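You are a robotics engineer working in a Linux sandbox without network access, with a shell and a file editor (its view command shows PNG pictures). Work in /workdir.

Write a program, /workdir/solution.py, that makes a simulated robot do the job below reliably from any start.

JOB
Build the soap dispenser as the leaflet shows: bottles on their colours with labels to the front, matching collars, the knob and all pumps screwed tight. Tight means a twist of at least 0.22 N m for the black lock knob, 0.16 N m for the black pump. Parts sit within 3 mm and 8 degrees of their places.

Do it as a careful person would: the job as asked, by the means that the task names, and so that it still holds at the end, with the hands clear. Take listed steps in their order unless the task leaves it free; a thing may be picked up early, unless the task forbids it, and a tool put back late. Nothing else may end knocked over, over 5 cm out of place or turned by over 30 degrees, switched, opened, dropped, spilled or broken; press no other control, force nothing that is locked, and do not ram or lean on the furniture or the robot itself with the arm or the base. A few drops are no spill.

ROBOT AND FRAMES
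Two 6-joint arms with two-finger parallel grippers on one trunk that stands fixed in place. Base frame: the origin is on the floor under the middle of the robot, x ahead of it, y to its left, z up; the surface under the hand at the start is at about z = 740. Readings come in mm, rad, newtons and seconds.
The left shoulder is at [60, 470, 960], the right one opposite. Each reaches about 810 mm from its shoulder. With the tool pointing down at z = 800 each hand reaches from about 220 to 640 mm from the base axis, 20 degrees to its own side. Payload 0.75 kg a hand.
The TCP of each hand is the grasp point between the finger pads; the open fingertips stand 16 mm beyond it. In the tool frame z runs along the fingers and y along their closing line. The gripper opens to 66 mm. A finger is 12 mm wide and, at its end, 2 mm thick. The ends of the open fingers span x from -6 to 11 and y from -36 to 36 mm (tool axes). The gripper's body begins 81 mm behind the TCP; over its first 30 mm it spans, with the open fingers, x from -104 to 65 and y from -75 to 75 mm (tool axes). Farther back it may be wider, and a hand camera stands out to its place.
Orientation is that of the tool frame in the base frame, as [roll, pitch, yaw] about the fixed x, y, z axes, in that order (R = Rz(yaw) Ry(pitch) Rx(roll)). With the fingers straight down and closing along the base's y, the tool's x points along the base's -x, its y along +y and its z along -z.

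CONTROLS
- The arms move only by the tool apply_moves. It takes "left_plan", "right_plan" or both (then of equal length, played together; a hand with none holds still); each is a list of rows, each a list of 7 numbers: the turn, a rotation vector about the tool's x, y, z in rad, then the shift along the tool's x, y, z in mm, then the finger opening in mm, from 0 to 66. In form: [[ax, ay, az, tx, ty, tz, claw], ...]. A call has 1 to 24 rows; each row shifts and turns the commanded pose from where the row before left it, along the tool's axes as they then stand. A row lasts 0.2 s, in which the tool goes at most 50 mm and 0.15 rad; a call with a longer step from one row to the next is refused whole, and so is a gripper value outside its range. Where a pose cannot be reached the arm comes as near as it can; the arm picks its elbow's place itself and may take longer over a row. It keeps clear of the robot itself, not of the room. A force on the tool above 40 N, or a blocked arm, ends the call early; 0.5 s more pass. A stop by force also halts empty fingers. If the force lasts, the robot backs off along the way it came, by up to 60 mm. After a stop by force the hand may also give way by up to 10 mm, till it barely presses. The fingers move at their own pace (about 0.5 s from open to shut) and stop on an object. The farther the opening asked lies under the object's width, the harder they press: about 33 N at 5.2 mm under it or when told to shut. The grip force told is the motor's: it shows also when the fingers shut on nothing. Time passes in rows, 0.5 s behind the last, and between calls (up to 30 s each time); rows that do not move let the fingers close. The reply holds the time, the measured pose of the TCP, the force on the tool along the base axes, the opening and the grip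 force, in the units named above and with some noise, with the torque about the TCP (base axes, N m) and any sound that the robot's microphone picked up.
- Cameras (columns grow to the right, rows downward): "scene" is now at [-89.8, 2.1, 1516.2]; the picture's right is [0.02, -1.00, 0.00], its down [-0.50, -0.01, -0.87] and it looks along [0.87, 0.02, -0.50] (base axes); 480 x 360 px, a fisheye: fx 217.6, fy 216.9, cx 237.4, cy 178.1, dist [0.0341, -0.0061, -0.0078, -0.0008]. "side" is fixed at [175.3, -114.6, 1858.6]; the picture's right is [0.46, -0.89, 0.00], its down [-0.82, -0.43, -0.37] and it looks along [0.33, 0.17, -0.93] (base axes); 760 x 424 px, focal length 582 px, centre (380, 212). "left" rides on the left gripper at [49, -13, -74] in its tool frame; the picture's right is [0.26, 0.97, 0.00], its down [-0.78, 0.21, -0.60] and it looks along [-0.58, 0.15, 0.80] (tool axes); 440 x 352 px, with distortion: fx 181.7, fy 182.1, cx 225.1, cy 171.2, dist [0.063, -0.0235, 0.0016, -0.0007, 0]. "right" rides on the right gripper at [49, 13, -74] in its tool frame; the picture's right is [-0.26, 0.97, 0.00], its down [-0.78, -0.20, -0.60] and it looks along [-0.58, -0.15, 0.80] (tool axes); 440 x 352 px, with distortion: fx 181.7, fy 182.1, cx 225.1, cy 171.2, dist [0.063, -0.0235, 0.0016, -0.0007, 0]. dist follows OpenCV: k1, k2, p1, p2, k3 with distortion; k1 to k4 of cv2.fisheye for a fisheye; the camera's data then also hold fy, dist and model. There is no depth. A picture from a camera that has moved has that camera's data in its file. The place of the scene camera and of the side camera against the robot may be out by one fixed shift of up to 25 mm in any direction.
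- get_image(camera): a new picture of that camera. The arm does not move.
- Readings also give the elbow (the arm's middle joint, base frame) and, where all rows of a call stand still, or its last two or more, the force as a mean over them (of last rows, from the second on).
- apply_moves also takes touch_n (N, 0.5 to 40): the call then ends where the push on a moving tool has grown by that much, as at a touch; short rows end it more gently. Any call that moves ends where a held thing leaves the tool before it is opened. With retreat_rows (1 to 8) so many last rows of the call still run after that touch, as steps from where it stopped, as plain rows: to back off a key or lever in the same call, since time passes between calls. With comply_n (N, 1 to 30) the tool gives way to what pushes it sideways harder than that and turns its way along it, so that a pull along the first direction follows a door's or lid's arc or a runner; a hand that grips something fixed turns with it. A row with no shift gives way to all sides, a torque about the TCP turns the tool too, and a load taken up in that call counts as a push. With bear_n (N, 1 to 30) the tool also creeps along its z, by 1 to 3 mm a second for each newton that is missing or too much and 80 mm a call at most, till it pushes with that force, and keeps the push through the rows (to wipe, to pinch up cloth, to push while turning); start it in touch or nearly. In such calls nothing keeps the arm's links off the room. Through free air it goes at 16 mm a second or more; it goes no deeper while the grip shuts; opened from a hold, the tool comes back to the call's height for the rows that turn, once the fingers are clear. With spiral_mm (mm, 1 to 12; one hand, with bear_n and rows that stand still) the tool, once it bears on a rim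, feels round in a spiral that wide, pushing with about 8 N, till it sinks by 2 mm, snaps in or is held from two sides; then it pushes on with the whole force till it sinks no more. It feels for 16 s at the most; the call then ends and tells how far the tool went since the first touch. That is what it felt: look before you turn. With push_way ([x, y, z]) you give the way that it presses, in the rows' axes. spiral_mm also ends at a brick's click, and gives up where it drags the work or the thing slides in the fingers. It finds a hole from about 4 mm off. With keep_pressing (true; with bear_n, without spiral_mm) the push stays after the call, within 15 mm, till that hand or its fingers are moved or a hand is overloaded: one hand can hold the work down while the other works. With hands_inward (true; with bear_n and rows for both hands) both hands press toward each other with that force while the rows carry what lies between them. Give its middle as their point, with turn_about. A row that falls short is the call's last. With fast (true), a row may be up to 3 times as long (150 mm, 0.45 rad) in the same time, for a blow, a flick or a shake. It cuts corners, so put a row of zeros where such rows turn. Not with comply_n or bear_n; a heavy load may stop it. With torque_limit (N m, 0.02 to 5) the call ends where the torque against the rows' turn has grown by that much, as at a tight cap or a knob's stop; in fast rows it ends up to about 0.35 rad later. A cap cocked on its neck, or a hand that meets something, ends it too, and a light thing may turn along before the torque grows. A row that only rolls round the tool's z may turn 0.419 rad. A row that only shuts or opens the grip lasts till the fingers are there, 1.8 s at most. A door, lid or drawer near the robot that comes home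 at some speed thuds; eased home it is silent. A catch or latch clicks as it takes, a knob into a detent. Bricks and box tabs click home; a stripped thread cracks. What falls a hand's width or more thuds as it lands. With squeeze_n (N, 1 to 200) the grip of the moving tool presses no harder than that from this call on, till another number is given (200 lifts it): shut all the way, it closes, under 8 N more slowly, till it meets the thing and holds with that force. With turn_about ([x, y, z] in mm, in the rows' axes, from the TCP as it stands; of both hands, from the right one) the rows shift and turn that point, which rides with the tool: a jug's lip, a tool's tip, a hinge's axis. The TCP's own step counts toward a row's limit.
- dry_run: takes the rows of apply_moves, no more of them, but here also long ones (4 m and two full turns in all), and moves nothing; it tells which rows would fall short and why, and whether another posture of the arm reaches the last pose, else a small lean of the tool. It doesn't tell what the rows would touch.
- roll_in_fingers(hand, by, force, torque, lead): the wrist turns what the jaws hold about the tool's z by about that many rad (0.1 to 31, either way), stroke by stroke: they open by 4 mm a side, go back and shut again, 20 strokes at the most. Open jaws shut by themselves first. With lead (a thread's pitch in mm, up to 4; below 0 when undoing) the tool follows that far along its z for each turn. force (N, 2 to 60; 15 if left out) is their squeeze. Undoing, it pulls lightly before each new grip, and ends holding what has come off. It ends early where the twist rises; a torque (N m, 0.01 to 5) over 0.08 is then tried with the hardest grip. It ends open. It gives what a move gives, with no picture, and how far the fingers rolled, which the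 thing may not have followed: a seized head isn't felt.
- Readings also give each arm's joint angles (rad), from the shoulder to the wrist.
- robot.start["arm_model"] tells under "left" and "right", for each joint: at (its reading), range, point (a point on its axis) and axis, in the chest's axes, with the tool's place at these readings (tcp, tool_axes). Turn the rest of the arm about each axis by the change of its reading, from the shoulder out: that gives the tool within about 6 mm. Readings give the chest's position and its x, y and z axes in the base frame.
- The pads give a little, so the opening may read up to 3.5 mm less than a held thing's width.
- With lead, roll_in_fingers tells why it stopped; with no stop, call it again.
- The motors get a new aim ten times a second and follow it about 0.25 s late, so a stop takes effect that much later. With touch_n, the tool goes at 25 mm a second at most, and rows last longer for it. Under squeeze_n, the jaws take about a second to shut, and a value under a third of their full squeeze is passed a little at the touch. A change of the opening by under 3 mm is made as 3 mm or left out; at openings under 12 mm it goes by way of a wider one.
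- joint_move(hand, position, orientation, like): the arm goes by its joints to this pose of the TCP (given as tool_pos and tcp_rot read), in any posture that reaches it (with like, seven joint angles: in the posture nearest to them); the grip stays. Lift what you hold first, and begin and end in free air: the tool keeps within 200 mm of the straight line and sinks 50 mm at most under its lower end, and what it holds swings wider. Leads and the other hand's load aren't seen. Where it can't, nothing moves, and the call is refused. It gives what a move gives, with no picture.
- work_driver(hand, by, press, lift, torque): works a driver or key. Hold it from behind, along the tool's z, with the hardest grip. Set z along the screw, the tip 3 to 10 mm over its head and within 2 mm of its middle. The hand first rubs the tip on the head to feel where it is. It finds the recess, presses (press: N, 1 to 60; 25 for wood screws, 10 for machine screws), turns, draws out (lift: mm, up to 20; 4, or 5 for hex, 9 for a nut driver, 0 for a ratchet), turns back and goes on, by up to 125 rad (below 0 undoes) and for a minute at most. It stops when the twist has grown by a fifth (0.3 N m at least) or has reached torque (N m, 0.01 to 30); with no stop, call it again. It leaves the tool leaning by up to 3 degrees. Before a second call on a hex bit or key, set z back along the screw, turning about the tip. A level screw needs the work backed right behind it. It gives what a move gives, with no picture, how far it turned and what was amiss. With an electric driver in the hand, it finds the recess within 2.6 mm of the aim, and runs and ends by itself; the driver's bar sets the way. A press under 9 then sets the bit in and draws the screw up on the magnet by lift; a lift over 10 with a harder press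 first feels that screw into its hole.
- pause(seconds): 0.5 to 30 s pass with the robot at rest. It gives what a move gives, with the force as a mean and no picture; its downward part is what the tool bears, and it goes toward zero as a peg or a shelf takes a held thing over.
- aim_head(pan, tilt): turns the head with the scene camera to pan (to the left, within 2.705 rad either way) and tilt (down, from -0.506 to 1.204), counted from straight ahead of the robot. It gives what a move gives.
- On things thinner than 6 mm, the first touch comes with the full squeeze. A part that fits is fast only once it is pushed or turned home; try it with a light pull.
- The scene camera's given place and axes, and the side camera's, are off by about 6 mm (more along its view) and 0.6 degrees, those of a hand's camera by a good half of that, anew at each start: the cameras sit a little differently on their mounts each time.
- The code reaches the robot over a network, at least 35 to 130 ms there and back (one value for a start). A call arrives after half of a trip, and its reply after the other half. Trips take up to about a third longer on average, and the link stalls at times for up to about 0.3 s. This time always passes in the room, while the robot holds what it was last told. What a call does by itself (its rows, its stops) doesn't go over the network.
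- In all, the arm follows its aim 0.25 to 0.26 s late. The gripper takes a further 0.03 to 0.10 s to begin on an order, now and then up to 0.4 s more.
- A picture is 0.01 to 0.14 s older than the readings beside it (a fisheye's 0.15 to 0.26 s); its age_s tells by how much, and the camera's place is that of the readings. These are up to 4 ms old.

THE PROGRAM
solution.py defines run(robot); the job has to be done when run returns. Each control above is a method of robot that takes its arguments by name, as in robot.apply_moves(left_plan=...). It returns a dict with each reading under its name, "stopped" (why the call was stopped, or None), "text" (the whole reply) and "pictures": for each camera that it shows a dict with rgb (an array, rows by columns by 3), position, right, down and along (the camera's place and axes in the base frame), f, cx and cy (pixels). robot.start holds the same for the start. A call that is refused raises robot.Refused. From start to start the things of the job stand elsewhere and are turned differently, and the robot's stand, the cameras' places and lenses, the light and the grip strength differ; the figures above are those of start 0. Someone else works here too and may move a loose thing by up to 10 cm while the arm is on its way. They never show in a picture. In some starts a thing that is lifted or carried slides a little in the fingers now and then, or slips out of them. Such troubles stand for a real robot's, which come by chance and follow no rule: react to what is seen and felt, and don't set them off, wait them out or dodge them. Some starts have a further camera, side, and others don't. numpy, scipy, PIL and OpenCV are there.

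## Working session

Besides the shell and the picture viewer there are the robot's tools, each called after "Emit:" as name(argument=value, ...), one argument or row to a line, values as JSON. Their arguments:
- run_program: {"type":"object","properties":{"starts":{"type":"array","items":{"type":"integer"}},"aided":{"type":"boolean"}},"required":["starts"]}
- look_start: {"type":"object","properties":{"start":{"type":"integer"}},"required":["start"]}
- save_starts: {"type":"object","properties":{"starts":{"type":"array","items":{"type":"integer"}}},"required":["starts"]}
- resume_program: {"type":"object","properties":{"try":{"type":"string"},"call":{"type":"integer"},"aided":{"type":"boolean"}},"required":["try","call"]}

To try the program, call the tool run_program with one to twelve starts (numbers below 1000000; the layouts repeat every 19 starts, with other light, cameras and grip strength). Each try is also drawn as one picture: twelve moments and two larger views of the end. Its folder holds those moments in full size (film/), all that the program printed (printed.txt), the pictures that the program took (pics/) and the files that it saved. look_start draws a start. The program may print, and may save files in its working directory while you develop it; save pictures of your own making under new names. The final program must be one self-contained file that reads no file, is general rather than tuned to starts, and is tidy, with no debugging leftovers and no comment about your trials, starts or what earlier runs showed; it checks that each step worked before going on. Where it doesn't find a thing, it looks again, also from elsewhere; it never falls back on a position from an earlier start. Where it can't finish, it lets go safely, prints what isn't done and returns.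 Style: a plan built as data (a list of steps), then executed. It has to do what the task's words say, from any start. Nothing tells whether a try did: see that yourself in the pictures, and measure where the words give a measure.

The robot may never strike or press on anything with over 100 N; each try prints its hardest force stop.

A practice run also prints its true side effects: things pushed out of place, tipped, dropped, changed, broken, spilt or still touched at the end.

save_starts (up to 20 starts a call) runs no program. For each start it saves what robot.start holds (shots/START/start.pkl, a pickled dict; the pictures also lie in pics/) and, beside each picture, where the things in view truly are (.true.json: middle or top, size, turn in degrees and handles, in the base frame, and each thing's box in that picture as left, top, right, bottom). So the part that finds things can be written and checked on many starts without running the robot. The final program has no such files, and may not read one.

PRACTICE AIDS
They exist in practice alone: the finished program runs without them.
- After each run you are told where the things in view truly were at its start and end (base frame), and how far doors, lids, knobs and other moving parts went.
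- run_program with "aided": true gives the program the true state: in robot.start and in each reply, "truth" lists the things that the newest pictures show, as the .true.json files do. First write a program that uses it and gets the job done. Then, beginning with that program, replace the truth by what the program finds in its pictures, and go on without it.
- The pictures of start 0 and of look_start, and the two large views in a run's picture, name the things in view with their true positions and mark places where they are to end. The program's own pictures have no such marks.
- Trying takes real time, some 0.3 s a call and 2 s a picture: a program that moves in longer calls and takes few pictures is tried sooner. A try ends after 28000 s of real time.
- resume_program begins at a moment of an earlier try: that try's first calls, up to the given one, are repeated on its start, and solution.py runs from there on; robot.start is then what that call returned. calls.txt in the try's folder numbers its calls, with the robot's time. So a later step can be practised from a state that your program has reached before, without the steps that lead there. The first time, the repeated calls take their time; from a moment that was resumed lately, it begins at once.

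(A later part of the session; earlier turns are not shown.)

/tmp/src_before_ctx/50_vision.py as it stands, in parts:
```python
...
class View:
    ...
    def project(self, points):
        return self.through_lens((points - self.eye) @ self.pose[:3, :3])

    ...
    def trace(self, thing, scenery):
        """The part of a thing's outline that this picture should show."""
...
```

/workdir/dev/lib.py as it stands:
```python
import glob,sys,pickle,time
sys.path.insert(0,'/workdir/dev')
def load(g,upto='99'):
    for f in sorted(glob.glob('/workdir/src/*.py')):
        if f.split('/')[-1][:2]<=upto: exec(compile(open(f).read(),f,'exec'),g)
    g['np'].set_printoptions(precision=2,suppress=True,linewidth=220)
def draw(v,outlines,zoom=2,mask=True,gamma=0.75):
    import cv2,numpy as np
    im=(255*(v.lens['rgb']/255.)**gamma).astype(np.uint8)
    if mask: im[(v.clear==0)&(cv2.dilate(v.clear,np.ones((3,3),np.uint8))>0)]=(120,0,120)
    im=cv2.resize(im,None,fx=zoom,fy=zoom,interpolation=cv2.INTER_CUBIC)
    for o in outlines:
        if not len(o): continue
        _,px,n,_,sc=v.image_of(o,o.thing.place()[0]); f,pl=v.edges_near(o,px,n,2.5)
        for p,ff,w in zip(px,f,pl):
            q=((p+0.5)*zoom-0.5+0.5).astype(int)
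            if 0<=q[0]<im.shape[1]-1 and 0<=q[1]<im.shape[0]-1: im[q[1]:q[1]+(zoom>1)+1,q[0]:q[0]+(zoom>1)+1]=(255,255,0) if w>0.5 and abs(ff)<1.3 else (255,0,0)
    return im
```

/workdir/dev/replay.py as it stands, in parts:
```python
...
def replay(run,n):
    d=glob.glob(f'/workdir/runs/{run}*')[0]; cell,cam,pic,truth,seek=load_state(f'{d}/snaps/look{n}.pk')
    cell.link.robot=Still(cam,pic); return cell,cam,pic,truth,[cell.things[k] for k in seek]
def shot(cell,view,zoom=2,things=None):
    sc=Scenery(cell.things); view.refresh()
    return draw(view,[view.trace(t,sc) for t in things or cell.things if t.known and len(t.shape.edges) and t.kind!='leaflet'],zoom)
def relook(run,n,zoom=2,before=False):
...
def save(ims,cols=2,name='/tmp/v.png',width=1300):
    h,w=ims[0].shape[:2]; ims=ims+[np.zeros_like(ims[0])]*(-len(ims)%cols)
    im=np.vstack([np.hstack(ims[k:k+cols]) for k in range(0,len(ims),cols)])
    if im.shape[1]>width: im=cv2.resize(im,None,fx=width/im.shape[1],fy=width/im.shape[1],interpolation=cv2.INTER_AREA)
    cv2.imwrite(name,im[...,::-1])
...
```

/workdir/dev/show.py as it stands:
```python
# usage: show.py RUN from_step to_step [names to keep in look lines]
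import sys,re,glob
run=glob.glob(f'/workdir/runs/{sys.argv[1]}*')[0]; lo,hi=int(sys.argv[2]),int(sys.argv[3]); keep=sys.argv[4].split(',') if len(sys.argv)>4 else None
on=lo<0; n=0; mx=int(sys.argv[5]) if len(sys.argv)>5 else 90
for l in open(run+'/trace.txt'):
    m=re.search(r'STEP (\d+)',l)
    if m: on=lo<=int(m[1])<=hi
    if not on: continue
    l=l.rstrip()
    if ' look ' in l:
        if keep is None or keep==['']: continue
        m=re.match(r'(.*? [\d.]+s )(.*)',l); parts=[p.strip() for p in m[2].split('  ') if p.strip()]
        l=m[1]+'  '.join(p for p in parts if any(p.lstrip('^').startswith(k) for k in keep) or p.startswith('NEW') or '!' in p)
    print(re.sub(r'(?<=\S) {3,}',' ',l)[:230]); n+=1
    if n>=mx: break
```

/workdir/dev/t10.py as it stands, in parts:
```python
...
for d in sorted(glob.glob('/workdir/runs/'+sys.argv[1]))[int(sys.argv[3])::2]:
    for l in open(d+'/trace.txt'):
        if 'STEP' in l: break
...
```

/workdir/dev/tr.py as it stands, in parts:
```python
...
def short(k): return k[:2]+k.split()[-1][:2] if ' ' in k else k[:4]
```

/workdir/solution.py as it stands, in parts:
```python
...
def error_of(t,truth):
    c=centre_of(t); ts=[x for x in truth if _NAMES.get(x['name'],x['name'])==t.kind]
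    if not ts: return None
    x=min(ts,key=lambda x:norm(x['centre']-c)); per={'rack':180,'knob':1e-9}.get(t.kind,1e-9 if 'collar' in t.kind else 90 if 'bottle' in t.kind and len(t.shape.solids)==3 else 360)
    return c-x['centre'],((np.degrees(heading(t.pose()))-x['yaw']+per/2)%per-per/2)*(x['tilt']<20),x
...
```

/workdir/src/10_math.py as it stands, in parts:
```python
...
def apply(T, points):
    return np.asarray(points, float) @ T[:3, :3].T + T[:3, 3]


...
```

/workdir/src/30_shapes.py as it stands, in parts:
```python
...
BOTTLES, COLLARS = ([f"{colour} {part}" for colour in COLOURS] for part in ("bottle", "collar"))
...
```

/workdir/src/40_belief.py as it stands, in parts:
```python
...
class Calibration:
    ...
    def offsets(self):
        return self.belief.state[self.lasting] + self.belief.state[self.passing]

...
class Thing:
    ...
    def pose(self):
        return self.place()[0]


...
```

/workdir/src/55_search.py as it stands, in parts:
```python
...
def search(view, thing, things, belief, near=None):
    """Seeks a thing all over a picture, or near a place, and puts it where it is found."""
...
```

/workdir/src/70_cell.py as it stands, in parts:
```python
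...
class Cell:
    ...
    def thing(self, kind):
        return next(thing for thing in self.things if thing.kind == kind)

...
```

View /tmp/v.png

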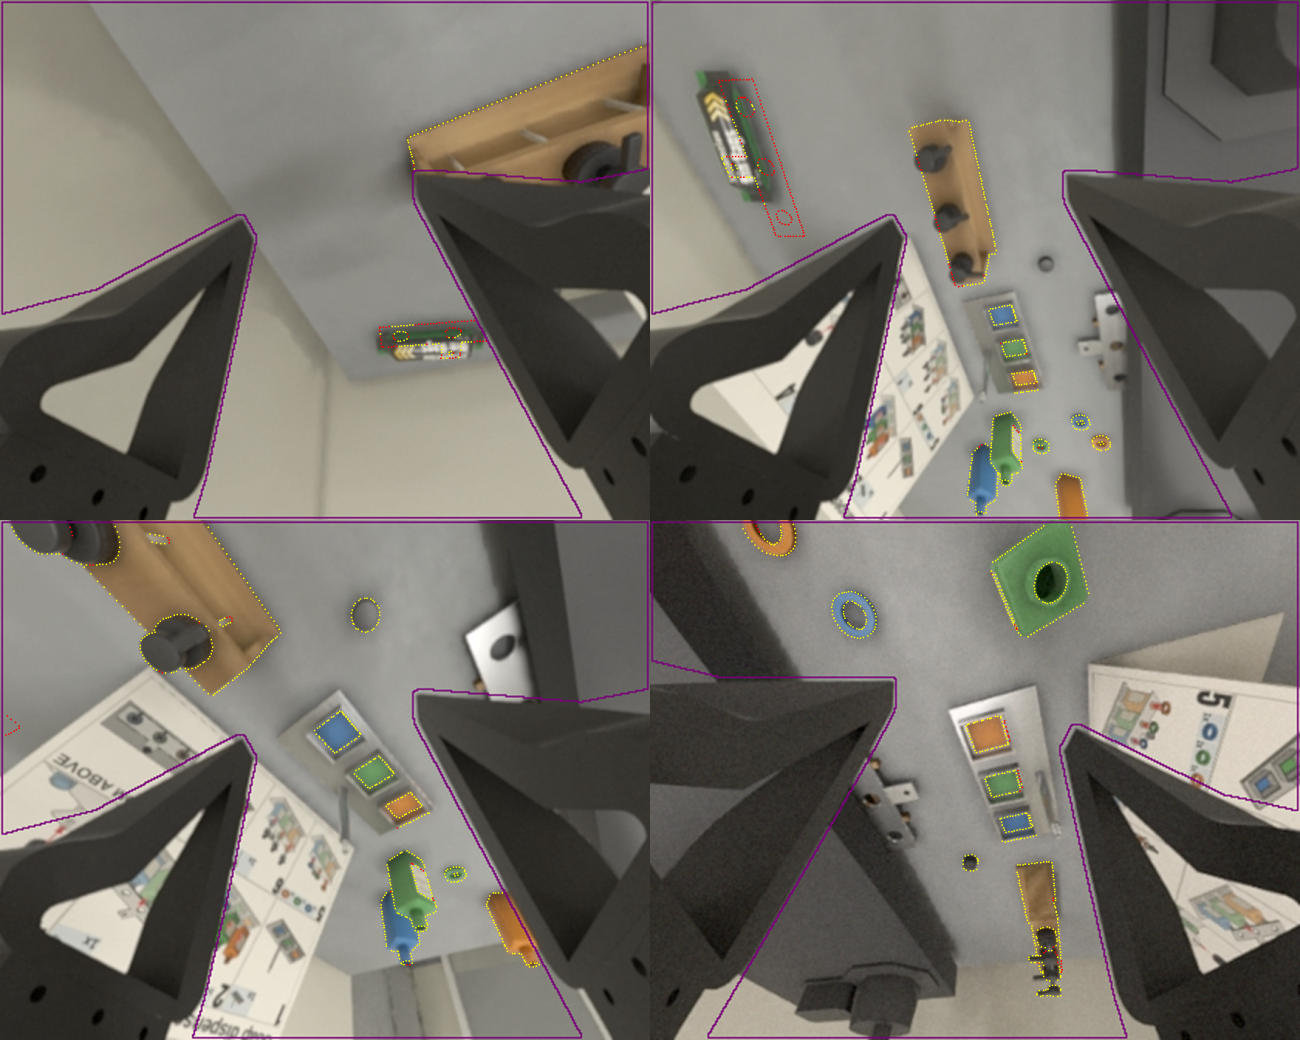

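```bash
cd /workdir; python3 dev/show.py 031_start80 3 3 plat 70 | cut -c1-160; tail -5 runs/031_start80/printed.txt
```

```text
#115 t217 STEP 3 lay the lock plate over the necks
#115 t217  plan plate NONE
#118 t225 look r take>inspect 2.1s plat! 0.19/274 (543,-455,0|-14)
#120 t229 look r take>inspect 2.4s plat! 0.24/272 (543,-455,0|-14)
#122 t234 look r take>inspect 2.3s plat! 0.24/275 (543,-455,0|-14)
#122 t234  TROUBLE no hand can get at the plate
#124 t238 grip [1] 66.0 -> 65.9 F(0,-0,-2) grip 0.1
#127 t242 look r seek 2.7s plat! 0.16/244 (543,-455,0|-14)
#129 t247 look r seek 3.3s plat! 0.10/249 (543,-455,0|-14)
#131 t254 look r seek 2.2s plat! 0.20/205 (543,-455,0|-14)
#133 t260 look r seek 2.9s plat! 0.17/244 (543,-455,0|-14)
#135 t265  SPOUT turned 5.0
#135 t265 look r seek 4.9s plat! 0.23/171 (544,-454,0|-14)
#137 t272 look r seek 2.7s plat! 0.07/162 (544,-454,0|-14)
#139 t277 look r seek 4.0s plat! 0.15/116 (543,-455,0|-14)
#141 t284 look r seek 4.7s plat! 0.20/117 (543,-455,0|-14)
#143 t291 look r seek 3.7s plat! 0.05/24 (544,-454,0|-14)
#145 t299 look r seek 5.4s plat! 0.39/61 (544,-455,0|-14)
#147 t307 look r seek 4.7s NEW plat rack 0.96/258 (4,-1,0|-0)  plat 1.00/37 (324,-289,0|-3)
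#147 t307  plan plate NONE
#149 t315 look r take>inspect 4.0s plat! 0.02/254 (324,-289,0|-3)
#151 t322 look r take>inspect 5.9s plat! 0.01/239 (324,-289,0|-3)
#153 t333 look r take>inspect 5.5s plat! 0.01/231 (324,-289,0|-3)
#153 t333  TROUBLE no hand can get at the plate
#155 t340 grip [1] 66.0 -> 65.9 F(1,0,1) grip 0.1
#158 t344 look r seek 4.6s plat! 0.03/258 (323,-289,0|-3)
#160 t352 look r seek 5.8s plat! 0.01/241 (323,-289,0|-3)
#163 t364 look r seek 6.1s plat! 0.00/233 (323,-289,0|-3)
#165 t374 look r seek 4.6s plat! 0.01/241 (323,-289,0|-3)
#167 t381 look r seek 4.2s plat! 0.02/109 (323,-289,0|-3)
#169 t389 look r seek 5.2s plat! 0.06/97 (323,-289,0|-3)
#171 t398  SPOUT turned 5.0
#171 t398 look r seek 5.8s plat! 0.03/168 (323,-289,0|-3)
#173 t405 look r seek 5.5s plat! 0.02/177 (323,-289,0|-3)
#175 t414 look r seek 5.2s 
#177 t421 look r seek 0.3s NEW plat rack 0.98/260 (4,-2,0|-0)  plat 0.95/37 (324,-289,0|-3)
#177 t421  plan plate NONE
#179 t425 look r take>inspect 4.2s plat! 0.01/267 (324,-289,0|-3)
#181 t432 look r take>inspect 6.1s plat! 0.00/233 (324,-289,0|-3)
#183 t443 look r take>inspect 5.8s plat! 0.01/228 (324,-289,0|-3)
#183 t443  TROUBLE no hand can get at the plate
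#185 t450 grip [1] 66.0 -> 65.9 F(-1,0,-0) grip 0.0
#188 t454 look r seek 4.9s plat! 0.00/241 (324,-289,0|-3)
#190 t463 look r seek 5.8s plat! 0.08/210 (324,-289,0|-3)
#193 t475 look r seek 6.2s plat! 0.02/229 (324,-289,0|-3)
#195 t485 look r seek 4.8s plat! 0.01/247 (324,-289,0|-3)
#197 t493 look r seek 3.8s plat! 0.05/105 (324,-289,0|-3)
#199 t499  SPOUT turned 5.0
#199 t499 look r seek 5.5s plat! 0.03/175 (324,-289,0|-3)
#201 t508 look r seek 5.3s plat! 0.06/92 (324,-289,0|-3)
#203 t515 look r seek 0.4s NEW plat rack 0.93/228 (4,-2,0|-0)  plat 0.87/44 (358,-308,0|1)
#203 t515  plan plate right h2 cost 2.9 lean 0.00
#205 t520 look r take 4.2s plat! 0.00/230 (358,-308,0|1)
#205 t520  TROUBLE the plate is not as it was seen
#207 t525 grip [1] 66.0 -> 65.9 F(-3,-0,1) grip 0.0
#210 t531 look r seek 4.1s plat! 0.03/154 (358,-308,0|1)
#212 t539 look r seek 5.1s plat! 0.06/194 (358,-308,0|1)
#214 t549  SPOUT turned 165.0
#214 t549 look r seek 5.1s plat! 0.04/203 (358,-308,0|1)
#216 t557 look r seek 4.8s plat! 0.01/155 (358,-308,0|1)
#218 t564  SPOUT turned 80.0
#218 t564  SPOUT turned 5.0
#218 t564 look r seek 5.1s plat! 0.01/147 (358,-308,0|1)
#220 t571 look r seek 3.7s plat! 0.08/136 (358,-308,0|1)
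#222 t578 look r seek 4.6s plat! 0.08/33 (358,-308,0|1)
#224 t585  SPOUT turned 100.0
#224 t585 look r seek 0.4s NEW plat rack 0.98/274 (4,-2,0|-0)  plat 0.53/30 (358,-308,0|1)
#224 t585  plan plate right h2 cost 3.7 lean 0.00
#226 t591 look r take 3.6s plat! 0.10/210 (358,-309,0|1)
#226 t591  TROUBLE the plate is not as it was seen
While trying to lay the lock plate over the necks: the plate is not as it was seen.
While trying to lay the lock plate over the necks: the plate is not as it was seen.
While trying to lay the lock plate over the necks: the plate is not as it was seen.
While trying to lay the lock plate over the necks: the plate is not as it was seen.
Giving up: it was not possible to lay the lock plate over the necks. Not done: lay the lock plate over the necks; set the lock knob on the post; screw the lock knob tight; put the blue collar on its bottle; put the green collar on its bottle; put the orange collar on its bottle; set a pump into the orange bottle; screw the pump of the orange bottle tight; set a pump into the green bottle; screw the pump of the green bottle tight; set a pump into the blue bottle; screw the pump of the blue bottle tight
```

```bash
cd /workdir; python3 dev/show.py 031_start90 3 3 plat,grbo,orbo,blbo,stan 75 | cut -c1-215
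```

```text
#115 t224 STEP 3 lay the lock plate over the necks
#115 t224  plan plate right h0 cost 2.0 lean 0.55
#119 t236 look r take 0.3s orbo 0.95/83 (7,2,0|1)  grbo 0.80/157 (6,2,0|1)  blbo 0.86/100 (6,1,1|0)  stan 0.81/51 (5,2,-0|-1)  plat 0.72/281 (6,1,-1|0)
#121 t238 look r take 0.3s orbo 0.96/87 (7,2,0|1)  grbo 0.78/184 (7,2,0|1)  blbo 0.85/118 (7,1,0|1)  stan 0.73/57 (6,2,-0|-1)  plat 0.61/179 (6,1,-1|0)
#122 t240 settle [1] True off 0.9 4mrad z 0.5 q3 1.42
#123 t241 grip [1] 0 -> 31.3 F(-3,-7,2) grip 33.2
#125 t242 look r take 0.3s grbo 0.82/186 (7,2,0|0)  blbo 0.71/54 (7,1,0|0)  stan 0.68/38 (6,2,-0|-1)  ^plat 0.72/116 (5,1,-0|0)
#125 t242  plan plate right h0 cost 0.7 lean 0.56
#127 t246 look r put 0.6s grbo 0.68/27 (7,2,0|0)  ^plat 0.78/132 (5,1,1|0)
#129 t248 settle [2] True off 0.6 4mrad z 8.8 q3 0.79
#130 t248 look r put>aim 0.4s grbo 0.62/33 (7,2,0|0)  ^plat 0.78/132 (5,2,1|1)
#133 t251 settle [3] True off 0.4 6mrad z 10.3 q3 0.79
#135 t258 lower [2] False (0.5,0.4,1.1) F(-4,-5,-1) w 31.3
#136 t259 settle [0] True off 0.6 8mrad z 5.8 q3 0.78
#137 t259 look r put>aim 0.5s grbo 0.66/32 (7,2,0|0)  ^plat 0.76/134 (5,2,0|0)
#141 t263 settle [4] True off 0.3 16mrad z 9.4 q3 0.78
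#143 t270 lower [2] False (0.3,0.3,-0.6) F(3,4,-0) w 31.3
#146 t273 settle [2] True off 0.6 16mrad z 5.1 q3 0.76
#147 t273 look r put>aim 0.5s grbo 0.66/29 (7,2,0|0)  ^plat 0.78/132 (5,2,-0|0 t2:2)
#148 t275 settle [1] True off 1.6 6mrad z 9.5 q3 0.83
#149 t275 look r put>aim 0.2s grbo 0.70/26 (7,2,0|0)  ^plat 0.80/133 (5,3,0|0)
#155 t280 settle [6] False off 0.9 7mrad z 7.5 q3 0.85
#157 t287 lower [2] False (1.2,-2.5,1.6) F(-1,1,1) w 31.3
#158 t288 settle [0] True off 3.2 9mrad z 7.2 q3 0.84
#159 t288 look r put>aim 0.5s grbo 0.68/26 (7,2,0|0)  ^plat 0.83/130 (6,2,-0|1)
#161 t290 settle [2] True off 0.4 9mrad z 7.6 q3 0.85
#163 t297 lower [2] False (0.5,-1.0,0.4) F(5,4,0) w 31.3
#164 t298 settle [0] True off 3.0 17mrad z 4.6 q3 0.85
#165 t298 look r put>aim 0.2s grbo 0.70/32 (7,2,0|0)  ^plat 0.80/132 (6,2,0|1 t2:1)
#166 t300 settle [1] True off 1.4 5mrad z 7.5 q3 0.85
#167 t300 look r put>aim 0.2s grbo 0.83/24 (7,2,0|0)  ^plat 0.82/130 (5,3,0|0)
#172 t304 settle [5] True off 0.8 7mrad z 9.0 q3 0.85
#174 t311 lower [2] False (-1.7,-1.5,-1.8) F(-0,0,0) w 31.3
#175 t312 settle [0] True off 2.4 7mrad z 4.7 q3 0.88
#176 t312 look r put>aim 0.2s grbo 0.84/27 (7,2,0|0)  ^plat 0.83/131 (6,2,-0|0 t2:2)
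#177 t314 settle [1] True off 0.2 7mrad z 4.1 q3 0.94
#178 t314 look r put>aim 0.2s grbo 0.80/30 (7,2,0|0)  ^plat 0.82/130 (6,2,-0|0)
#179 t315 settle [1] True off 0.3 9mrad z 7.7 q3 0.94
#181 t322 lower [2] False (-2.6,-2.1,1.0) F(0,0,0) w 31.3
#182 t323  TROUBLE the plate catches on its way down
#184 t324 look r recover>recover 1.0s grbo 0.80/18 (7,2,0|0)  blbo 0.14/8 (7,1,0|-1)  ^plat 0.82/129 (5,2,-0|1)
#186 t326 look r recover>recover 0.4s grbo 0.79/17 (7,2,0|0)  ^plat 0.82/128 (5,2,-0|0)
#186 t326  plan plate right h0 cost 2.6 lean 0.68
#188 t328 look r put 0.2s blbo 0.92/9 (7,1,0|-1)  ^plat 0.80/130 (6,3,0|1)
#189 t330 settle [1] True off 0.8 9mrad z 11.9 q3 0.92
#190 t330 look r put>aim 0.2s grbo 0.86/16 (7,2,0|0)  blbo 0.74/9 (7,1,0|-1)  ^plat 0.82/129 (6,2,0|1)
#195 t334 settle [5] True off 0.5 9mrad z 11.1 q3 0.92
#197 t341 lower [2] True (0.3,1.5,-2.9) F(3,3,-0) w 31.3
#197 t341 settle [0] True off 0.7 12mrad z 6.1 q3 0.92
#198 t341 look r put>aim 0.4s grbo 0.86/41 (7,2,0|0)  blbo 0.61/9 (7,1,-1|-1)  ^plat 0.82/128 (5,2,-0|2 t1:2)
#199 t342 settle [1] True off 2.3 8mrad z 6.5 q3 0.95
#200 t342 look r put>aim 0.2s grbo 0.89/34 (6,1,-1|0)  blbo 0.95/13 (7,-0,-1|-1)  ^plat 0.86/130 (5,1,-1|1 t1:2)
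#201 t344 settle [1] True off 0.2 13mrad z 6.9 q3 0.95
#203 t351 lower [2] False (3.1,2.2,3.5) F(3,2,6) w 31.3
#204 t352 settle [0] True off 2.8 9mrad z 5.7 q3 0.94
#205 t352 look r put>aim 0.2s grbo 0.88/26 (5,1,-0|-1)  blbo 0.76/8 (7,-0,-1|0)  ^plat 0.85/127 (6,2,-1|1)
#207 t354 settle [2] True off 0.6 29mrad z 8.5 q3 0.94
#209 t361 lower [2] False (3.1,1.5,3.1) F(2,1,5) w 31.3
#210 t362 settle [0] True off 1.9 12mrad z 4.3 q3 0.94
#211 t362 look r put>aim 0.2s grbo 0.79/34 (6,1,0|-1)  blbo 0.49/11 (7,1,0|-1)  ^plat 0.78/119 (6,1,-0|1 t6:6)
#212 t364 settle [1] True off 0.3 23mrad z 8.8 q3 1.05
#213 t364 look r put>aim 0.6s grbo 0.79/33 (6,2,0|-1)  blbo 0.54/12 (7,1,-1|-1)  ^plat 0.72/121 (6,2,0|1)
#213 t364 settle [0] True off 0.1 24mrad z 9.0 q3 1.05
#215 t371 lower [2] False (1.8,1.1,4.9) F(1,-1,6) w 31.3
#216 t372 settle [0] True off 3.5 19mrad z 8.1 q3 1.05
#217 t372 look r put>aim 0.6s grbo 0.72/34 (7,2,-1|0)  blbo 0.46/12 (7,-0,0|-1)  ^plat 0.74/115 (5,2,-0|1)
#219 t375 settle [2] True off 0.5 26mrad z 9.2 q3 1.06
#221 t382 lower [2] False (3.9,2.9,7.8) F(-1,1,9) w 31.3
#222 t383 settle [0] True off 1.3 22mrad z 8.8 q3 1.04
#223 t383 look r put>aim 0.9s grbo 0.69/37 (7,1,0|0)  blbo 0.40/11 (7,1,0|0)  ^plat 0.71/110 (4,3,0|1)
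#227 t387 settle [4] True off 0.2 18mrad z 9.4 q3 1.08
#229 t395 lower [2] False (2.9,1.9,7.6) F(1,1,9) w 31.3
#230 t396 settle [0] True off 4.0 15mrad z 8.1 q3 1.07
#231 t396 look r put>aim 0.9s grbo 0.62/36 (7,1,-1|0)  blbo 0.25/14 (8,1,0|-1)  ^plat 0.68/105 (5,3,0|1)
#237 t402 settle [6] False off 0.9 13mrad z 9.4 q3 1.12
```

```bash
cd /workdir/dev; python3 replay.py 031_start90:121 031_start90:130 031_start90:190 031_start90:205 | cut -c1-300; cat snap.py | head -60
```

```text
031_start90 121 0.3s orbo 0.96/87 (7,2,0|1)  grbo 0.78/184 (7,2,0|1)  blbo 0.85/118 (7,1,0|1)  stan 0.73/57 (6,2,-0|-1)  plat 0.61/179 (6,1,-1|0)  knob 1.00/9 (6,1,-0|-0)
031_start90 130 0.5s grbo 0.62/33 (7,2,0|0)  ^plat 0.78/132 (5,2,1|1)
031_start90 190 0.2s grbo 0.86/16 (7,2,0|0)  blbo 0.74/9 (7,1,0|-1)  ^plat 0.82/129 (6,2,0|1)
031_start90 205 0.2s grbo 0.88/26 (5,1,-0|-1)  blbo 0.76/8 (7,-0,-1|0)  ^plat 0.85/127 (6,2,-1|1)


# ---- development harness
import pickle as _pk, io as _io, time as _tm, traceback as _tb, os as _os
_G=globals()
_NAMES={'dispenser stand':'stand','orange shampoo bottle':'orange bottle','green conditioner bottle':'green bottle','blue shower gel bottle':'blue bottle','lock plate':'plate','black lock knob':'knob','black pump':'pump','oak plate rest':'rest','oak pump rack':'rack'}
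def _table():
    t={k:v for k,v in _G.items() if isinstance(v,type) and not k.startswith('_') and k not in('Rotation',)}
    t.update({'S'+k:v for k,v in SHAPES.items()}); t.update({'L'+k:v for k,v in LABELLED.items()}); return t
View.__getstate__=lambda s:{k:v for k,v in s.__dict__.items() if k not in('light','contrast','likeness','lens')}|{'lens':{k:v for k,v in s.lens.items() if k!='rgb'}}
Link.__getstate__=lambda s:{'readings':{k:v for k,v in s.readings.items() if k not in('pictures','truth')}}
def dump_state(obj,path):
    ids={id(v):k for k,v in _table().items()}
    class P(_pk.Pickler):
        def persistent_id(s,o): return ids.get(id(o))
    with open(path,'wb') as f: P(f).dump(obj)
def load_state(path):
    t=_table()
    class U(_pk.Unpickler):
        def persistent_load(s,k): return t[k]
    return U(open(path,'rb')).load()
def short(k): return k[:2]+k.split()[-1][:2] if ' ' in k else k[:4]
def centre_of(t):
    off={'plate':[0,21.5,2],'pump':[0,-9,-25],'stand':[0,0,64],'rack':[0,0,54],'leaflet':[0,0,132],'knob':[0,0,9],'rest':[0,0,7]}.get(t.kind,[0,0,63.5 if 'bottle' in t.kind else 4.5])
    return apply(t.pose(),off)
def error_of(t,truth):
    c=centre_of(t); ts=[x for x in truth if _NAMES.get(x['name'],x['name'])==t.kind]
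    if not ts: return None
    x=min(ts,key=lambda x:norm(x['centre']-c)); per={'rack':180,'knob':1e-9}.get(t.kind,1e-9 if 'collar' in t.kind else 90 if 'bottle' in t.kind and len(t.shape.solids)==3 else 360)
    return c-x['centre'],((np.degrees(heading(t.pose()))-x['yaw']+per/2)%per-per/2)*(x['tilt']<20),x
def tell(cell,seen,truth):
    out=[]
    for t,(m,n) in seen.items():
        e=error_of(t,truth) if truth else None; tilt=np.degrees(np.arccos(min(1,t.pose()[2,2])))
        s=f"{'^' if isinstance(t.carrier,Calibration) else ''}{short(t.kind)}{'!' if t.astray else ''} {m:.2f}/{n}"
        if e: s+=f" ({e[0][0]:.0f},{e[0][1]:.0f},{e[0][2]:.0f}|{e[1]:.0f}"+(f" t{tilt:.0f}:{e[2]['tilt']}" if max(tilt,e[2]['tilt'])>1.5 else '')+')'
        out.append(s)
    return '  '.join(out)
```

View /tmp/v.png

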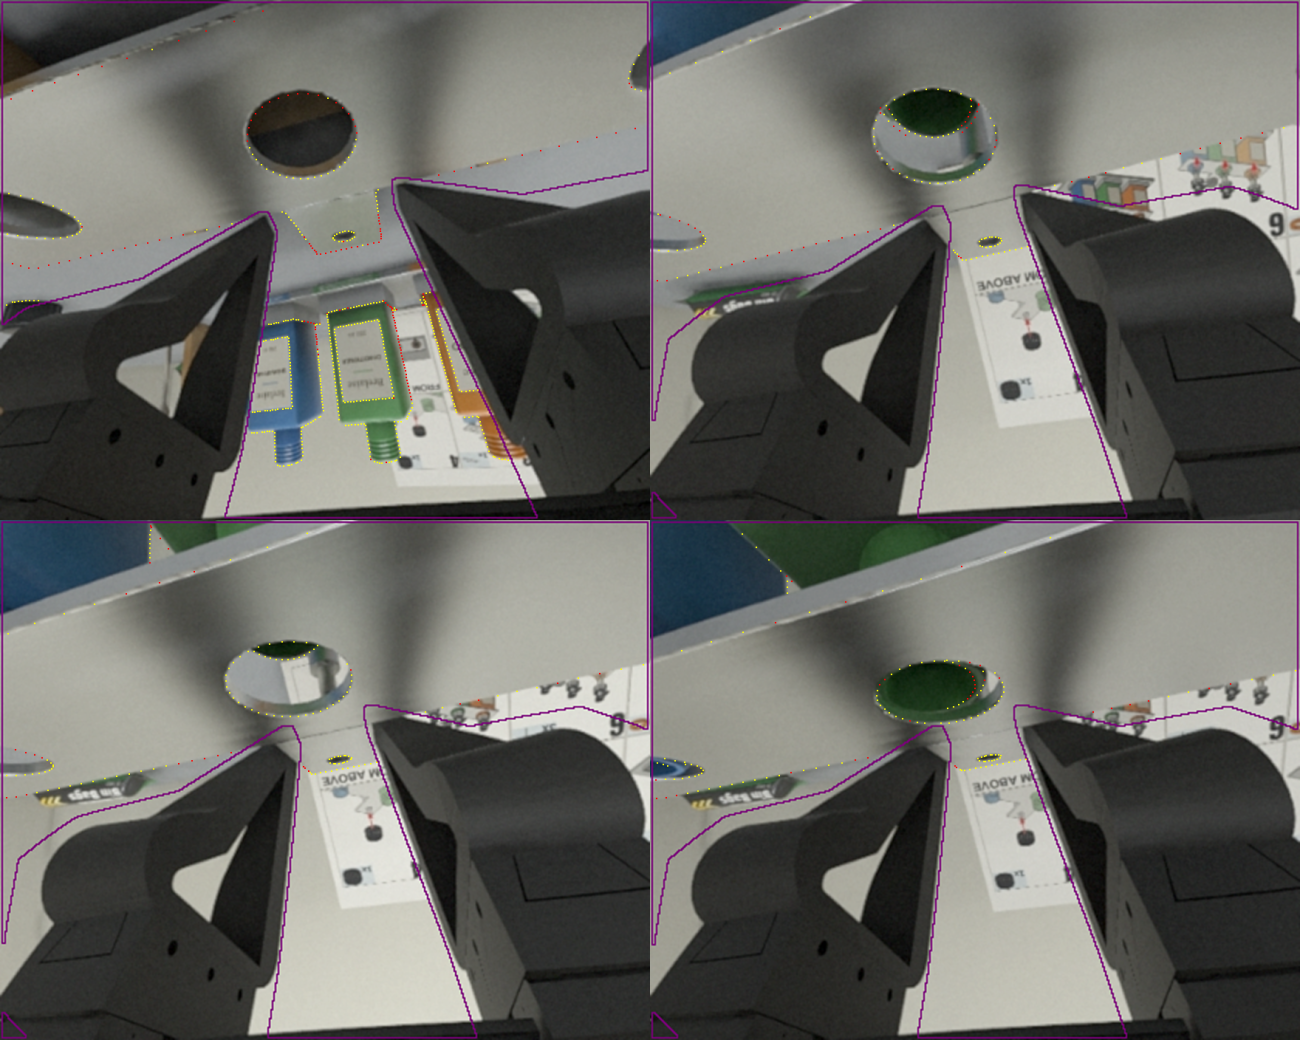

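```bash
cd /workdir; cat > dev/stat.py <<'E'
# usage: stat.py step [run prefixes]  -> one line per run: plans, lower results
import sys,re,glob
step=sys.argv[1].split(','); pre=sys.argv[2:] or ['0']
for d in sorted(sum((glob.glob(f'/workdir/runs/{p}*') for p in pre),[])):
    try: L=open(d+'/trace.txt').read().split('\n')
    except: continue
    on=False; out=[]
    for l in L:
        m=re.search(r'STEP (-?\d+)',l)
        if m:
            on=m[1] in step
            if on and out: out.append('|')
        if not on: continue
        if ' plan ' in l: out.append(re.sub(r'.*plan \w+( \w+)?? (?=left|right|NONE)','',l).replace('cost ','c').replace('lean ','L').replace('right','R').replace('left','Lf'))
        m=re.search(r'lower \[(\d)\] (\w+)',l)
        if m: out.append({'1True':'+','0True':'.','2True':'w'}.get(m[1]+m[2],'X'))
        if 'TROUBLE' in l: out.append('!'+l.split('TROUBLE')[1][4:24])
    if out: print(d.split('/')[-1],int(d.split('start')[-1])%19,' '.join(out)[:200])
E
python3 dev/stat.py 3
```

```text
026_start10 10 R c1.2 L0.40  R c0.1 L0.39  + ! plate is not where  R c1.4 L-0.30  R c0.2 L-0.31  + ! plate does not go a R c2.1 L-0.31  +
026_start2 2 R c1.8 L0.10  R c0.1 L0.11  +
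026_start5 5 R c1.3 L0.30  R c0.2 L0.31  w ! plate does not go a R c2.2 L0.29  + ! plate is not where  R c1.4 L-0.30  R c0.1 L-0.32  + ! plate does not go a R c2.2 L-0.30  + ! plate does not go a R c4.6 L-0.13  + 
028_start10 10 R c1.2 L0.40  R c0.1 L0.40  + .
028_start4 4 Lf c12.1 L0.20 via [209.  -6.] Lf c11.9 L0.25 via [209.  -6.] R c5.2 L0.10  !hand can bring the p !hand can bring the p !hand can bring the p !hand can bring the p !hand can bring the p !hand can brin
028_start5 5 R c1.3 L0.30  R c0.1 L0.31  + +
028_start7 7 R c1.2 L0.40  R c0.1 L0.40  + + ! plate is not where 
031_start76 0 Lf h0 c6.5 L0.00 via [360.   5.] Lf h0 c5.7 L-0.00 via [360.   5.] Lf h0 c0.5 L0.40  Lf h0 c0.0 L0.41  + +
031_start79 3 R h0 c0.9 L0.10  R h0 c0.1 L0.10  w X +
031_start80 4 NONE !hand can get at the  NONE !hand can get at the  NONE !hand can get at the  R h2 c2.9 L0.00  ! plate is not as it  R h2 c3.7 L0.00  ! plate is not as it  R h2 c3.9 L0.60  ! plate is not as it  R 
031_start84 8 R h0 c3.2 L0.00  R h0 c0.1 L0.01  + +
031_start85 9 R h0 c0.8 L0.00  R h0 c0.1 L-0.01  + +
031_start90 14 R h0 c2.0 L0.55  R h0 c0.7 L0.56  X X X X X X ! plate catches on it R h0 c2.6 L0.68  w X X X X X X ! plate catches on it R h0 c2.3 L0.94  + X X X X X w ! plate does not go a R h0 c8.9 L1.06  X w + ! p
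031_start93 17 R h2 c5.2 L0.60  R h2 c0.1 L0.60  + .
031_start94 18 Lf h0 c8.7 L0.00 via [333.   1.] Lf h0 c8.3 L-0.01 via [333.   1.] Lf h0 c2.9 L0.40  Lf h0 c1.2 L0.41  + .
```

```bash
cd /workdir/dev; cat > t18.py <<'E'
from replay import *
import sys
run=sys.argv[1]
for n in map(int,sys.argv[2:]):
    cell,k=relook(run,n); _,cam,pic,truth,_=replay(run,n)
    for t in cell.things:
        if t.kind in ('plate','stand',*BOTTLES):
            e=error_of(t,truth)
            if e: print('    ',short(t.kind),'true',e[2]['centre'],e[2]['yaw'],e[2]['tilt'],'err',e[0].round(1),round(e[1],1),'sd',np.sqrt(np.diag(cell.belief.spread)[t.part]).round(3))
    print('    offsets deg',np.degrees(cell.arms[cam].offsets()).round(2),'cam',cell.belief.state[cell.arms[cam].camera.part].round(3))
E
python3 t18.py 031_start90 121 130 159 190 | cut -c1-220
```

```text
031_start90 121 0.3s orbo 0.96/87 (7,2,0|1)  grbo 0.78/184 (7,2,0|1)  blbo 0.85/118 (7,1,0|1)  stan 0.73/57 (6,2,-0|-1)  plat 0.61/179 (6,1,-1|0)  knob 1.00/9 (6,1,-0|-0)
     orbo true [490.0, 45.0, 813.0] -88.0 0 err [6.9 2.2 0.2] 1.1 sd [0.01 0.   0.01 0.28 0.39 0.17]
     grbo true [495.0, -40.0, 813.0] -87.0 0 err [6.6 1.7 0.4] 0.5 sd [0.   0.   0.01 0.3  0.19 0.14]
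     blbo true [501.0, -125.0, 813.0] -87.0 0 err [6.8 1.2 0.4] 0.5 sd [0.   0.   0.   0.3  0.13 0.14]
     stan true [512.0, -39.0, 804.0] -86.0 0 err [ 5.7  1.8 -0.1] -0.8 sd [0.   0.   0.   0.64 0.71 0.14]
     plat true [308.0, -11.0, 756.0] -95.0 0 err [ 6.2  0.7 -0.7] 0.3 sd [0.   0.   0.   0.66 0.57 0.22]
    offsets deg [-0.14 -0.07 -0.2   1.27 -1.34  1.42] cam [ 0.   -0.    0.    5.58  1.05 -9.15]
031_start90 130 0.5s grbo 0.62/33 (7,2,0|0)  ^plat 0.78/132 (5,2,1|1)
     orbo true [490.0, 45.0, 813.0] -88.0 0 err [7.3 2.1 0.2] 1.1 sd [0.01 0.   0.01 0.27 0.39 0.17]
     grbo true [495.0, -40.0, 813.0] -87.0 0 err [6.9 1.6 0.4] 0.4 sd [0.   0.   0.01 0.28 0.19 0.13]
     blbo true [501.0, -125.0, 813.0] -87.0 0 err [7.1 0.9 0.4] 0.5 sd [0.   0.   0.   0.29 0.13 0.13]
     stan true [512.0, -39.0, 804.0] -86.0 0 err [ 6.   1.6 -0.1] -0.9 sd [0.   0.   0.   0.58 0.62 0.14]
     plat true [519.0, -39.0, 887.0] -88.0 1 err [5.  2.2 0.6] 1.0 sd [0.01 0.01 0.01 0.26 0.31 0.53]
    offsets deg [-0.19 -0.04 -0.26  1.2  -1.38  1.5 ] cam [ 0.   -0.    0.    5.59  1.09 -9.12]
031_start90 159 0.5s grbo 0.68/26 (7,2,0|0)  ^plat 0.83/130 (6,2,-0|1)
     orbo true [490.0, 45.0, 813.0] -87.0 0 err [7.3 2.  0.2] 0.1 sd [0.01 0.   0.01 0.27 0.39 0.17]
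     grbo true [495.0, -40.0, 813.0] -87.0 0 err [6.8 1.6 0.4] 0.4 sd [0.   0.   0.01 0.28 0.19 0.13]
     blbo true [501.0, -125.0, 813.0] -87.0 0 err [7.  0.9 0.4] 0.5 sd [0.   0.   0.   0.29 0.13 0.13]
     stan true [512.0, -39.0, 804.0] -86.0 0 err [ 6.   1.6 -0.1] -0.9 sd [0.   0.   0.   0.57 0.61 0.14]
     plat true [519.0, -41.0, 886.0] -88.0 1 err [ 5.6  2.1 -0. ] 1.0 sd [0.01 0.01 0.01 0.32 0.36 0.64]
    offsets deg [-0.21 -0.01 -0.23  1.17 -1.37  1.49] cam [ 0.   -0.    0.    5.61  1.09 -9.12]
031_start90 190 0.2s grbo 0.86/16 (7,2,0|0)  blbo 0.74/9 (7,1,0|-1)  ^plat 0.82/129 (6,2,0|1)
     orbo true [490.0, 45.0, 813.0] -87.0 0 err [7.4 2.  0.3] 0.0 sd [0.01 0.   0.01 0.27 0.39 0.17]
     grbo true [495.0, -40.0, 813.0] -87.0 0 err [6.8 1.6 0.4] 0.3 sd [0.   0.   0.01 0.27 0.19 0.13]
     blbo true [501.0, -125.0, 813.0] -86.0 0 err [6.8 0.8 0.4] -0.7 sd [0.   0.   0.   0.28 0.13 0.13]
     stan true [512.0, -39.0, 804.0] -86.0 0 err [ 5.9  1.5 -0.1] -1.0 sd [0.   0.   0.   0.57 0.61 0.14]
     plat true [518.0, -39.0, 890.0] -88.0 1 err [5.6 2.4 0.1] 1.5 sd [0.01 0.01 0.01 0.31 0.38 0.59]
    offsets deg [-0.26  0.1  -0.19  1.03 -1.52  1.36] cam [ 0.   -0.    0.    5.67  1.06 -9.14]
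```

```bash
cd /workdir; python3 dev/show.py 031_start93 3 3 plat,grbo,orbo,blbo,stan 75 | cut -c1-215; python3 dev/show.py 031_start79 3 3 plat,grbo,orbo,blbo,stan 75 | cut -c1-215|tail -16; python3 dev/show.py 031_start76 3 3 plat,grbo,orbo,blbo,stan 75 | cut -c1-215|tail -12; cat dev/allfake.sh
```

```text
#123 t198 STEP 3 lay the lock plate over the necks
#123 t198  plan plate right h2 cost 5.2 lean 0.60
#126 t208 look r take 0.3s grbo 0.97/58 (-0,-1,1|-0)  stan 0.87/42 (-2,-2,-0|-0)  plat 0.77/241 (0,-1,-1|0)
#128 t210 look r take 0.2s plat 0.73/194 (0,-1,-0|0)
#129 t212 settle [1] True off 0.2 4mrad z -0.4 q3 1.65
#130 t213 grip [1] 0 -> 53.4 F(-4,-4,4) grip 32.3
#132 t215 look r take 0.3s grbo 0.96/27 (-0,-1,1|-0)  stan 0.88/34 (-2,-2,-0|-0)  ^plat 0.76/181 (-0,-0,-1|0)
#132 t215  plan plate right h2 cost 0.1 lean 0.60
#134 t218 look r put 0.4s grbo 0.94/8 (-0,-1,1|-0)  blbo 0.81/38 (-0,-1,0|-0)  ^plat 0.71/179 (-0,-1,-1|0)
#134 t218 settle [0] True off 3.2 26mrad z 10.5 q3 1.05
#135 t218 look r put>aim 0.3s grbo 0.87/8 (-0,-1,1|-0)  blbo 0.72/39 (-0,-1,0|-0)  ^plat 0.71/180 (0,-1,1|-1)
#139 t222 settle [4] True off 0.5 3mrad z 11.6 q3 1.05
#140 t224 lower [1] True (-0.2,-0.6,-12.3) F(-2,-2,1) w 53.4
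#140 t224 lower [0] True (-0.4,-0.3,-3.4) F(-2,-2,1) w 53.4
#143 t227 look r put 0.9s orbo 0.58/39 (-0,-3,-1|-0)  grbo 0.76/49 (0,-2,-1|-0)  blbo 0.72/53 (-0,-2,-1|-0)  ^plat 0.61/83 (-0,-3,-1|-1)
#145 t229 grip [1] 66.0 -> 66.1 F(-4,-2,2) grip 0.1
#147 t231 look r put>confirm 0.4s orbo 0.92/36 (0,-2,0|-0)  grbo 0.94/48 (0,-2,0|-0)  blbo 0.80/85 (-0,-1,1|-0)  plat 0.59/162 (-0,-3,0|-0)
#147 t231 put [15] off (-0.1,1.9,0.5) turn (0.0,-0.1,0.1)
#129 t252 look r put 0.6s grbo 0.49/73 (-3,-3,0|0)  ^plat 0.80/139 (-2,-3,1|-1)
#132 t255 settle [3] True off 1.2 7mrad z 6.8 q3 0.90
#133 t255 look r put>aim 0.9s grbo 0.31/70 (-3,-3,0|0)  blbo 0.77/13 (-4,-3,0|0)  ^plat 0.77/143 (-3,-4,-1|-0)
#136 t259 settle [3] True off 0.5 6mrad z 7.1 q3 0.92
#138 t266 lower [2] True (2.0,2.7,-5.8) F(5,5,-0) w 31.3
#140 t273 lower [2] False (2.4,0.8,-0.8) F(2,3,2) w 30.6
#142 t275 settle [1] True off 1.3 9mrad z 5.4 q3 0.93
#143 t275 look r put>aim 0.3s grbo 0.87/74 (-4,-3,0|0)  blbo 0.92/26 (-4,-3,1|-0)  ^plat 0.66/140 (-2,-3,-0|-0 t5:7)
#145 t278 settle [2] True off 1.2 2mrad z 9.5 q3 0.85
#146 t278 look r put>aim 0.3s grbo 0.68/59 (-4,-3,0|0)  blbo 0.95/28 (-4,-3,-0|-0)  ^plat 0.66/151 (-3,-3,0|-0 t1:2)
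#150 t282 settle [4] True off 0.4 2mrad z 8.7 q3 0.85
#151 t284 lower [1] True (-0.1,-0.9,-8.5) F(3,2,2) w 30.6
#153 t285 look r put 0.3s grbo 0.97/82 (-4,-3,0|0)  blbo 0.13/13 (-3,-3,-0|-0)  ^plat 0.74/80 (-2,-3,-0|-1)
#155 t287 grip [1] 52 -> 51.8 F(8,6,0) grip 0.0
#157 t289 look r put>confirm 0.4s orbo 0.80/34 (-2,-2,-0|-1)  grbo 1.00/80 (-4,-3,0|-1)  blbo 0.88/82 (-4,-3,-0|-1)  plat 0.71/152 (-2,-3,-0|-0)
#157 t289 put [30] off (0.6,0.1,0.2) turn (-0.0,0.1,0.5)
#155 t261 look l take 0.3s orbo 0.96/34 (4,6,1|1)  grbo 0.91/96 (6,8,0|8)  blbo 0.28/49 (2,7,-0|-0)  stan 0.35/19 (4,7,-0|0)  ^plat 0.94/90 (2,4,-0|1)
#155 t261  plan plate left h0 cost 0.0 lean 0.41
#157 t264 look l put 0.3s orbo 0.65/136 (4,6,1|1)  grbo 0.83/75 (5,8,0|8)  blbo 0.81/63 (3,7,-0|-1)  stan 0.57/103 (4,8,-0|0)  ^plat 0.81/107 (2,6,2|-0)
#158 t265 settle [1] True off 2.5 5mrad z 5.9 q3 0.96
#159 t265 look l put>aim 0.4s orbo 0.53/105 (4,6,1|1)  grbo 0.81/79 (5,8,0|8)  blbo 0.83/58 (3,7,-0|-1)  stan 0.52/105 (4,8,-0|0)  ^plat 0.75/106 (3,6,1|0)
#165 t270 settle [6] False off 1.9 9mrad z 5.8 q3 0.95
#166 t272 lower [1] True (-0.8,2.0,-8.3) F(-3,4,5) w 31.2
#167 t273 lower [1] True (-0.8,-0.9,-7.0) F(-2,1,3) w 31.2
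#170 t276 look l put 0.4s orbo 0.57/53 (4,6,1|0)  grbo 0.74/98 (6,8,-0|8)  blbo 0.98/36 (3,7,-1|-1)  stan 0.59/98 (4,8,-0|0)  ^plat 0.67/61 (3,6,1|1)
#172 t278 grip [1] 52 -> 52.2 F(-6,8,-0) grip 0.1
#174 t280 look l put>confirm 0.9s orbo 0.57/80 (4,6,1|0)  grbo 0.80/110 (6,8,1|7)  blbo 0.74/50 (4,8,-0|-1)  stan 0.51/106 (4,8,-0|0)  plat 0.68/188 (3,6,1|0)
#174 t280 put [19] off (-0.6,-0.9,1.7) turn (-0.0,0.1,0.4)
cd /workdir/dev; timeout 550 python3 fake.py "${1:-list(range(19))}[::2]" > /tmp/a.txt 2>&1 & timeout 550 python3 fake.py "${1:-list(range(19))}[1::2]" > /tmp/b.txt 2>&1; wait; cat /tmp/a.txt /tmp/b.txt | grep -a -v "is built" | uniq -c | sed 's/Not done.*//; s/^ *1 //' | cut -c1-420
```

```bash
cd /workdir/dev; cat > t19.py <<'E'
from replay import *
import sys
ims=[]
for a in sys.argv[1:]:
    run,n=a.split(':'); cell,k=relook(run,int(n)); v=k['view']; p=cell.thing('plate')
    c=(v.project(apply(p.pose(),(0,0,2)))*5).astype(int); im=shot(cell,v,5); im=np.pad(im,((400,400),(400,400),(0,0)))
    ims.append(im[c[1]+400-260:c[1]+400+240,c[0]+400-325:c[0]+400+325])
save(ims,2)
E
python3 t19.py 031_start90:130 031_start90:159 031_start79:133 031_start76:159 | cut -c1-200
```

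```text
031_start90 130 0.5s grbo 0.62/33 (7,2,0|0)  ^plat 0.78/132 (5,2,1|1)
031_start90 159 0.4s grbo 0.68/26 (7,2,0|0)  ^plat 0.83/130 (6,2,-0|1)
031_start79 133 1.0s rack 0.93/62 (-5,-4,0|-1)  grbo 0.31/70 (-3,-3,0|0)  blbo 0.77/13 (-4,-3,0|0)  ^plat 0.77/143 (-3,-4,-1|-0)  pump 0.00/8 (2,5,0|-87 t2:0)
031_start76 159 0.4s rack 0.87/18 (7,5,0|1)  orbo 0.53/105 (4,6,1|1)  grbo 0.81/79 (5,8,0|8)  blbo 0.83/58 (3,7,-0|-1)  stan 0.52/105 (4,8,-0|0)  ^plat 0.75/106 (3,6,1|0)  pump 0.79/18 (6,5,0|-0 t91:9
```

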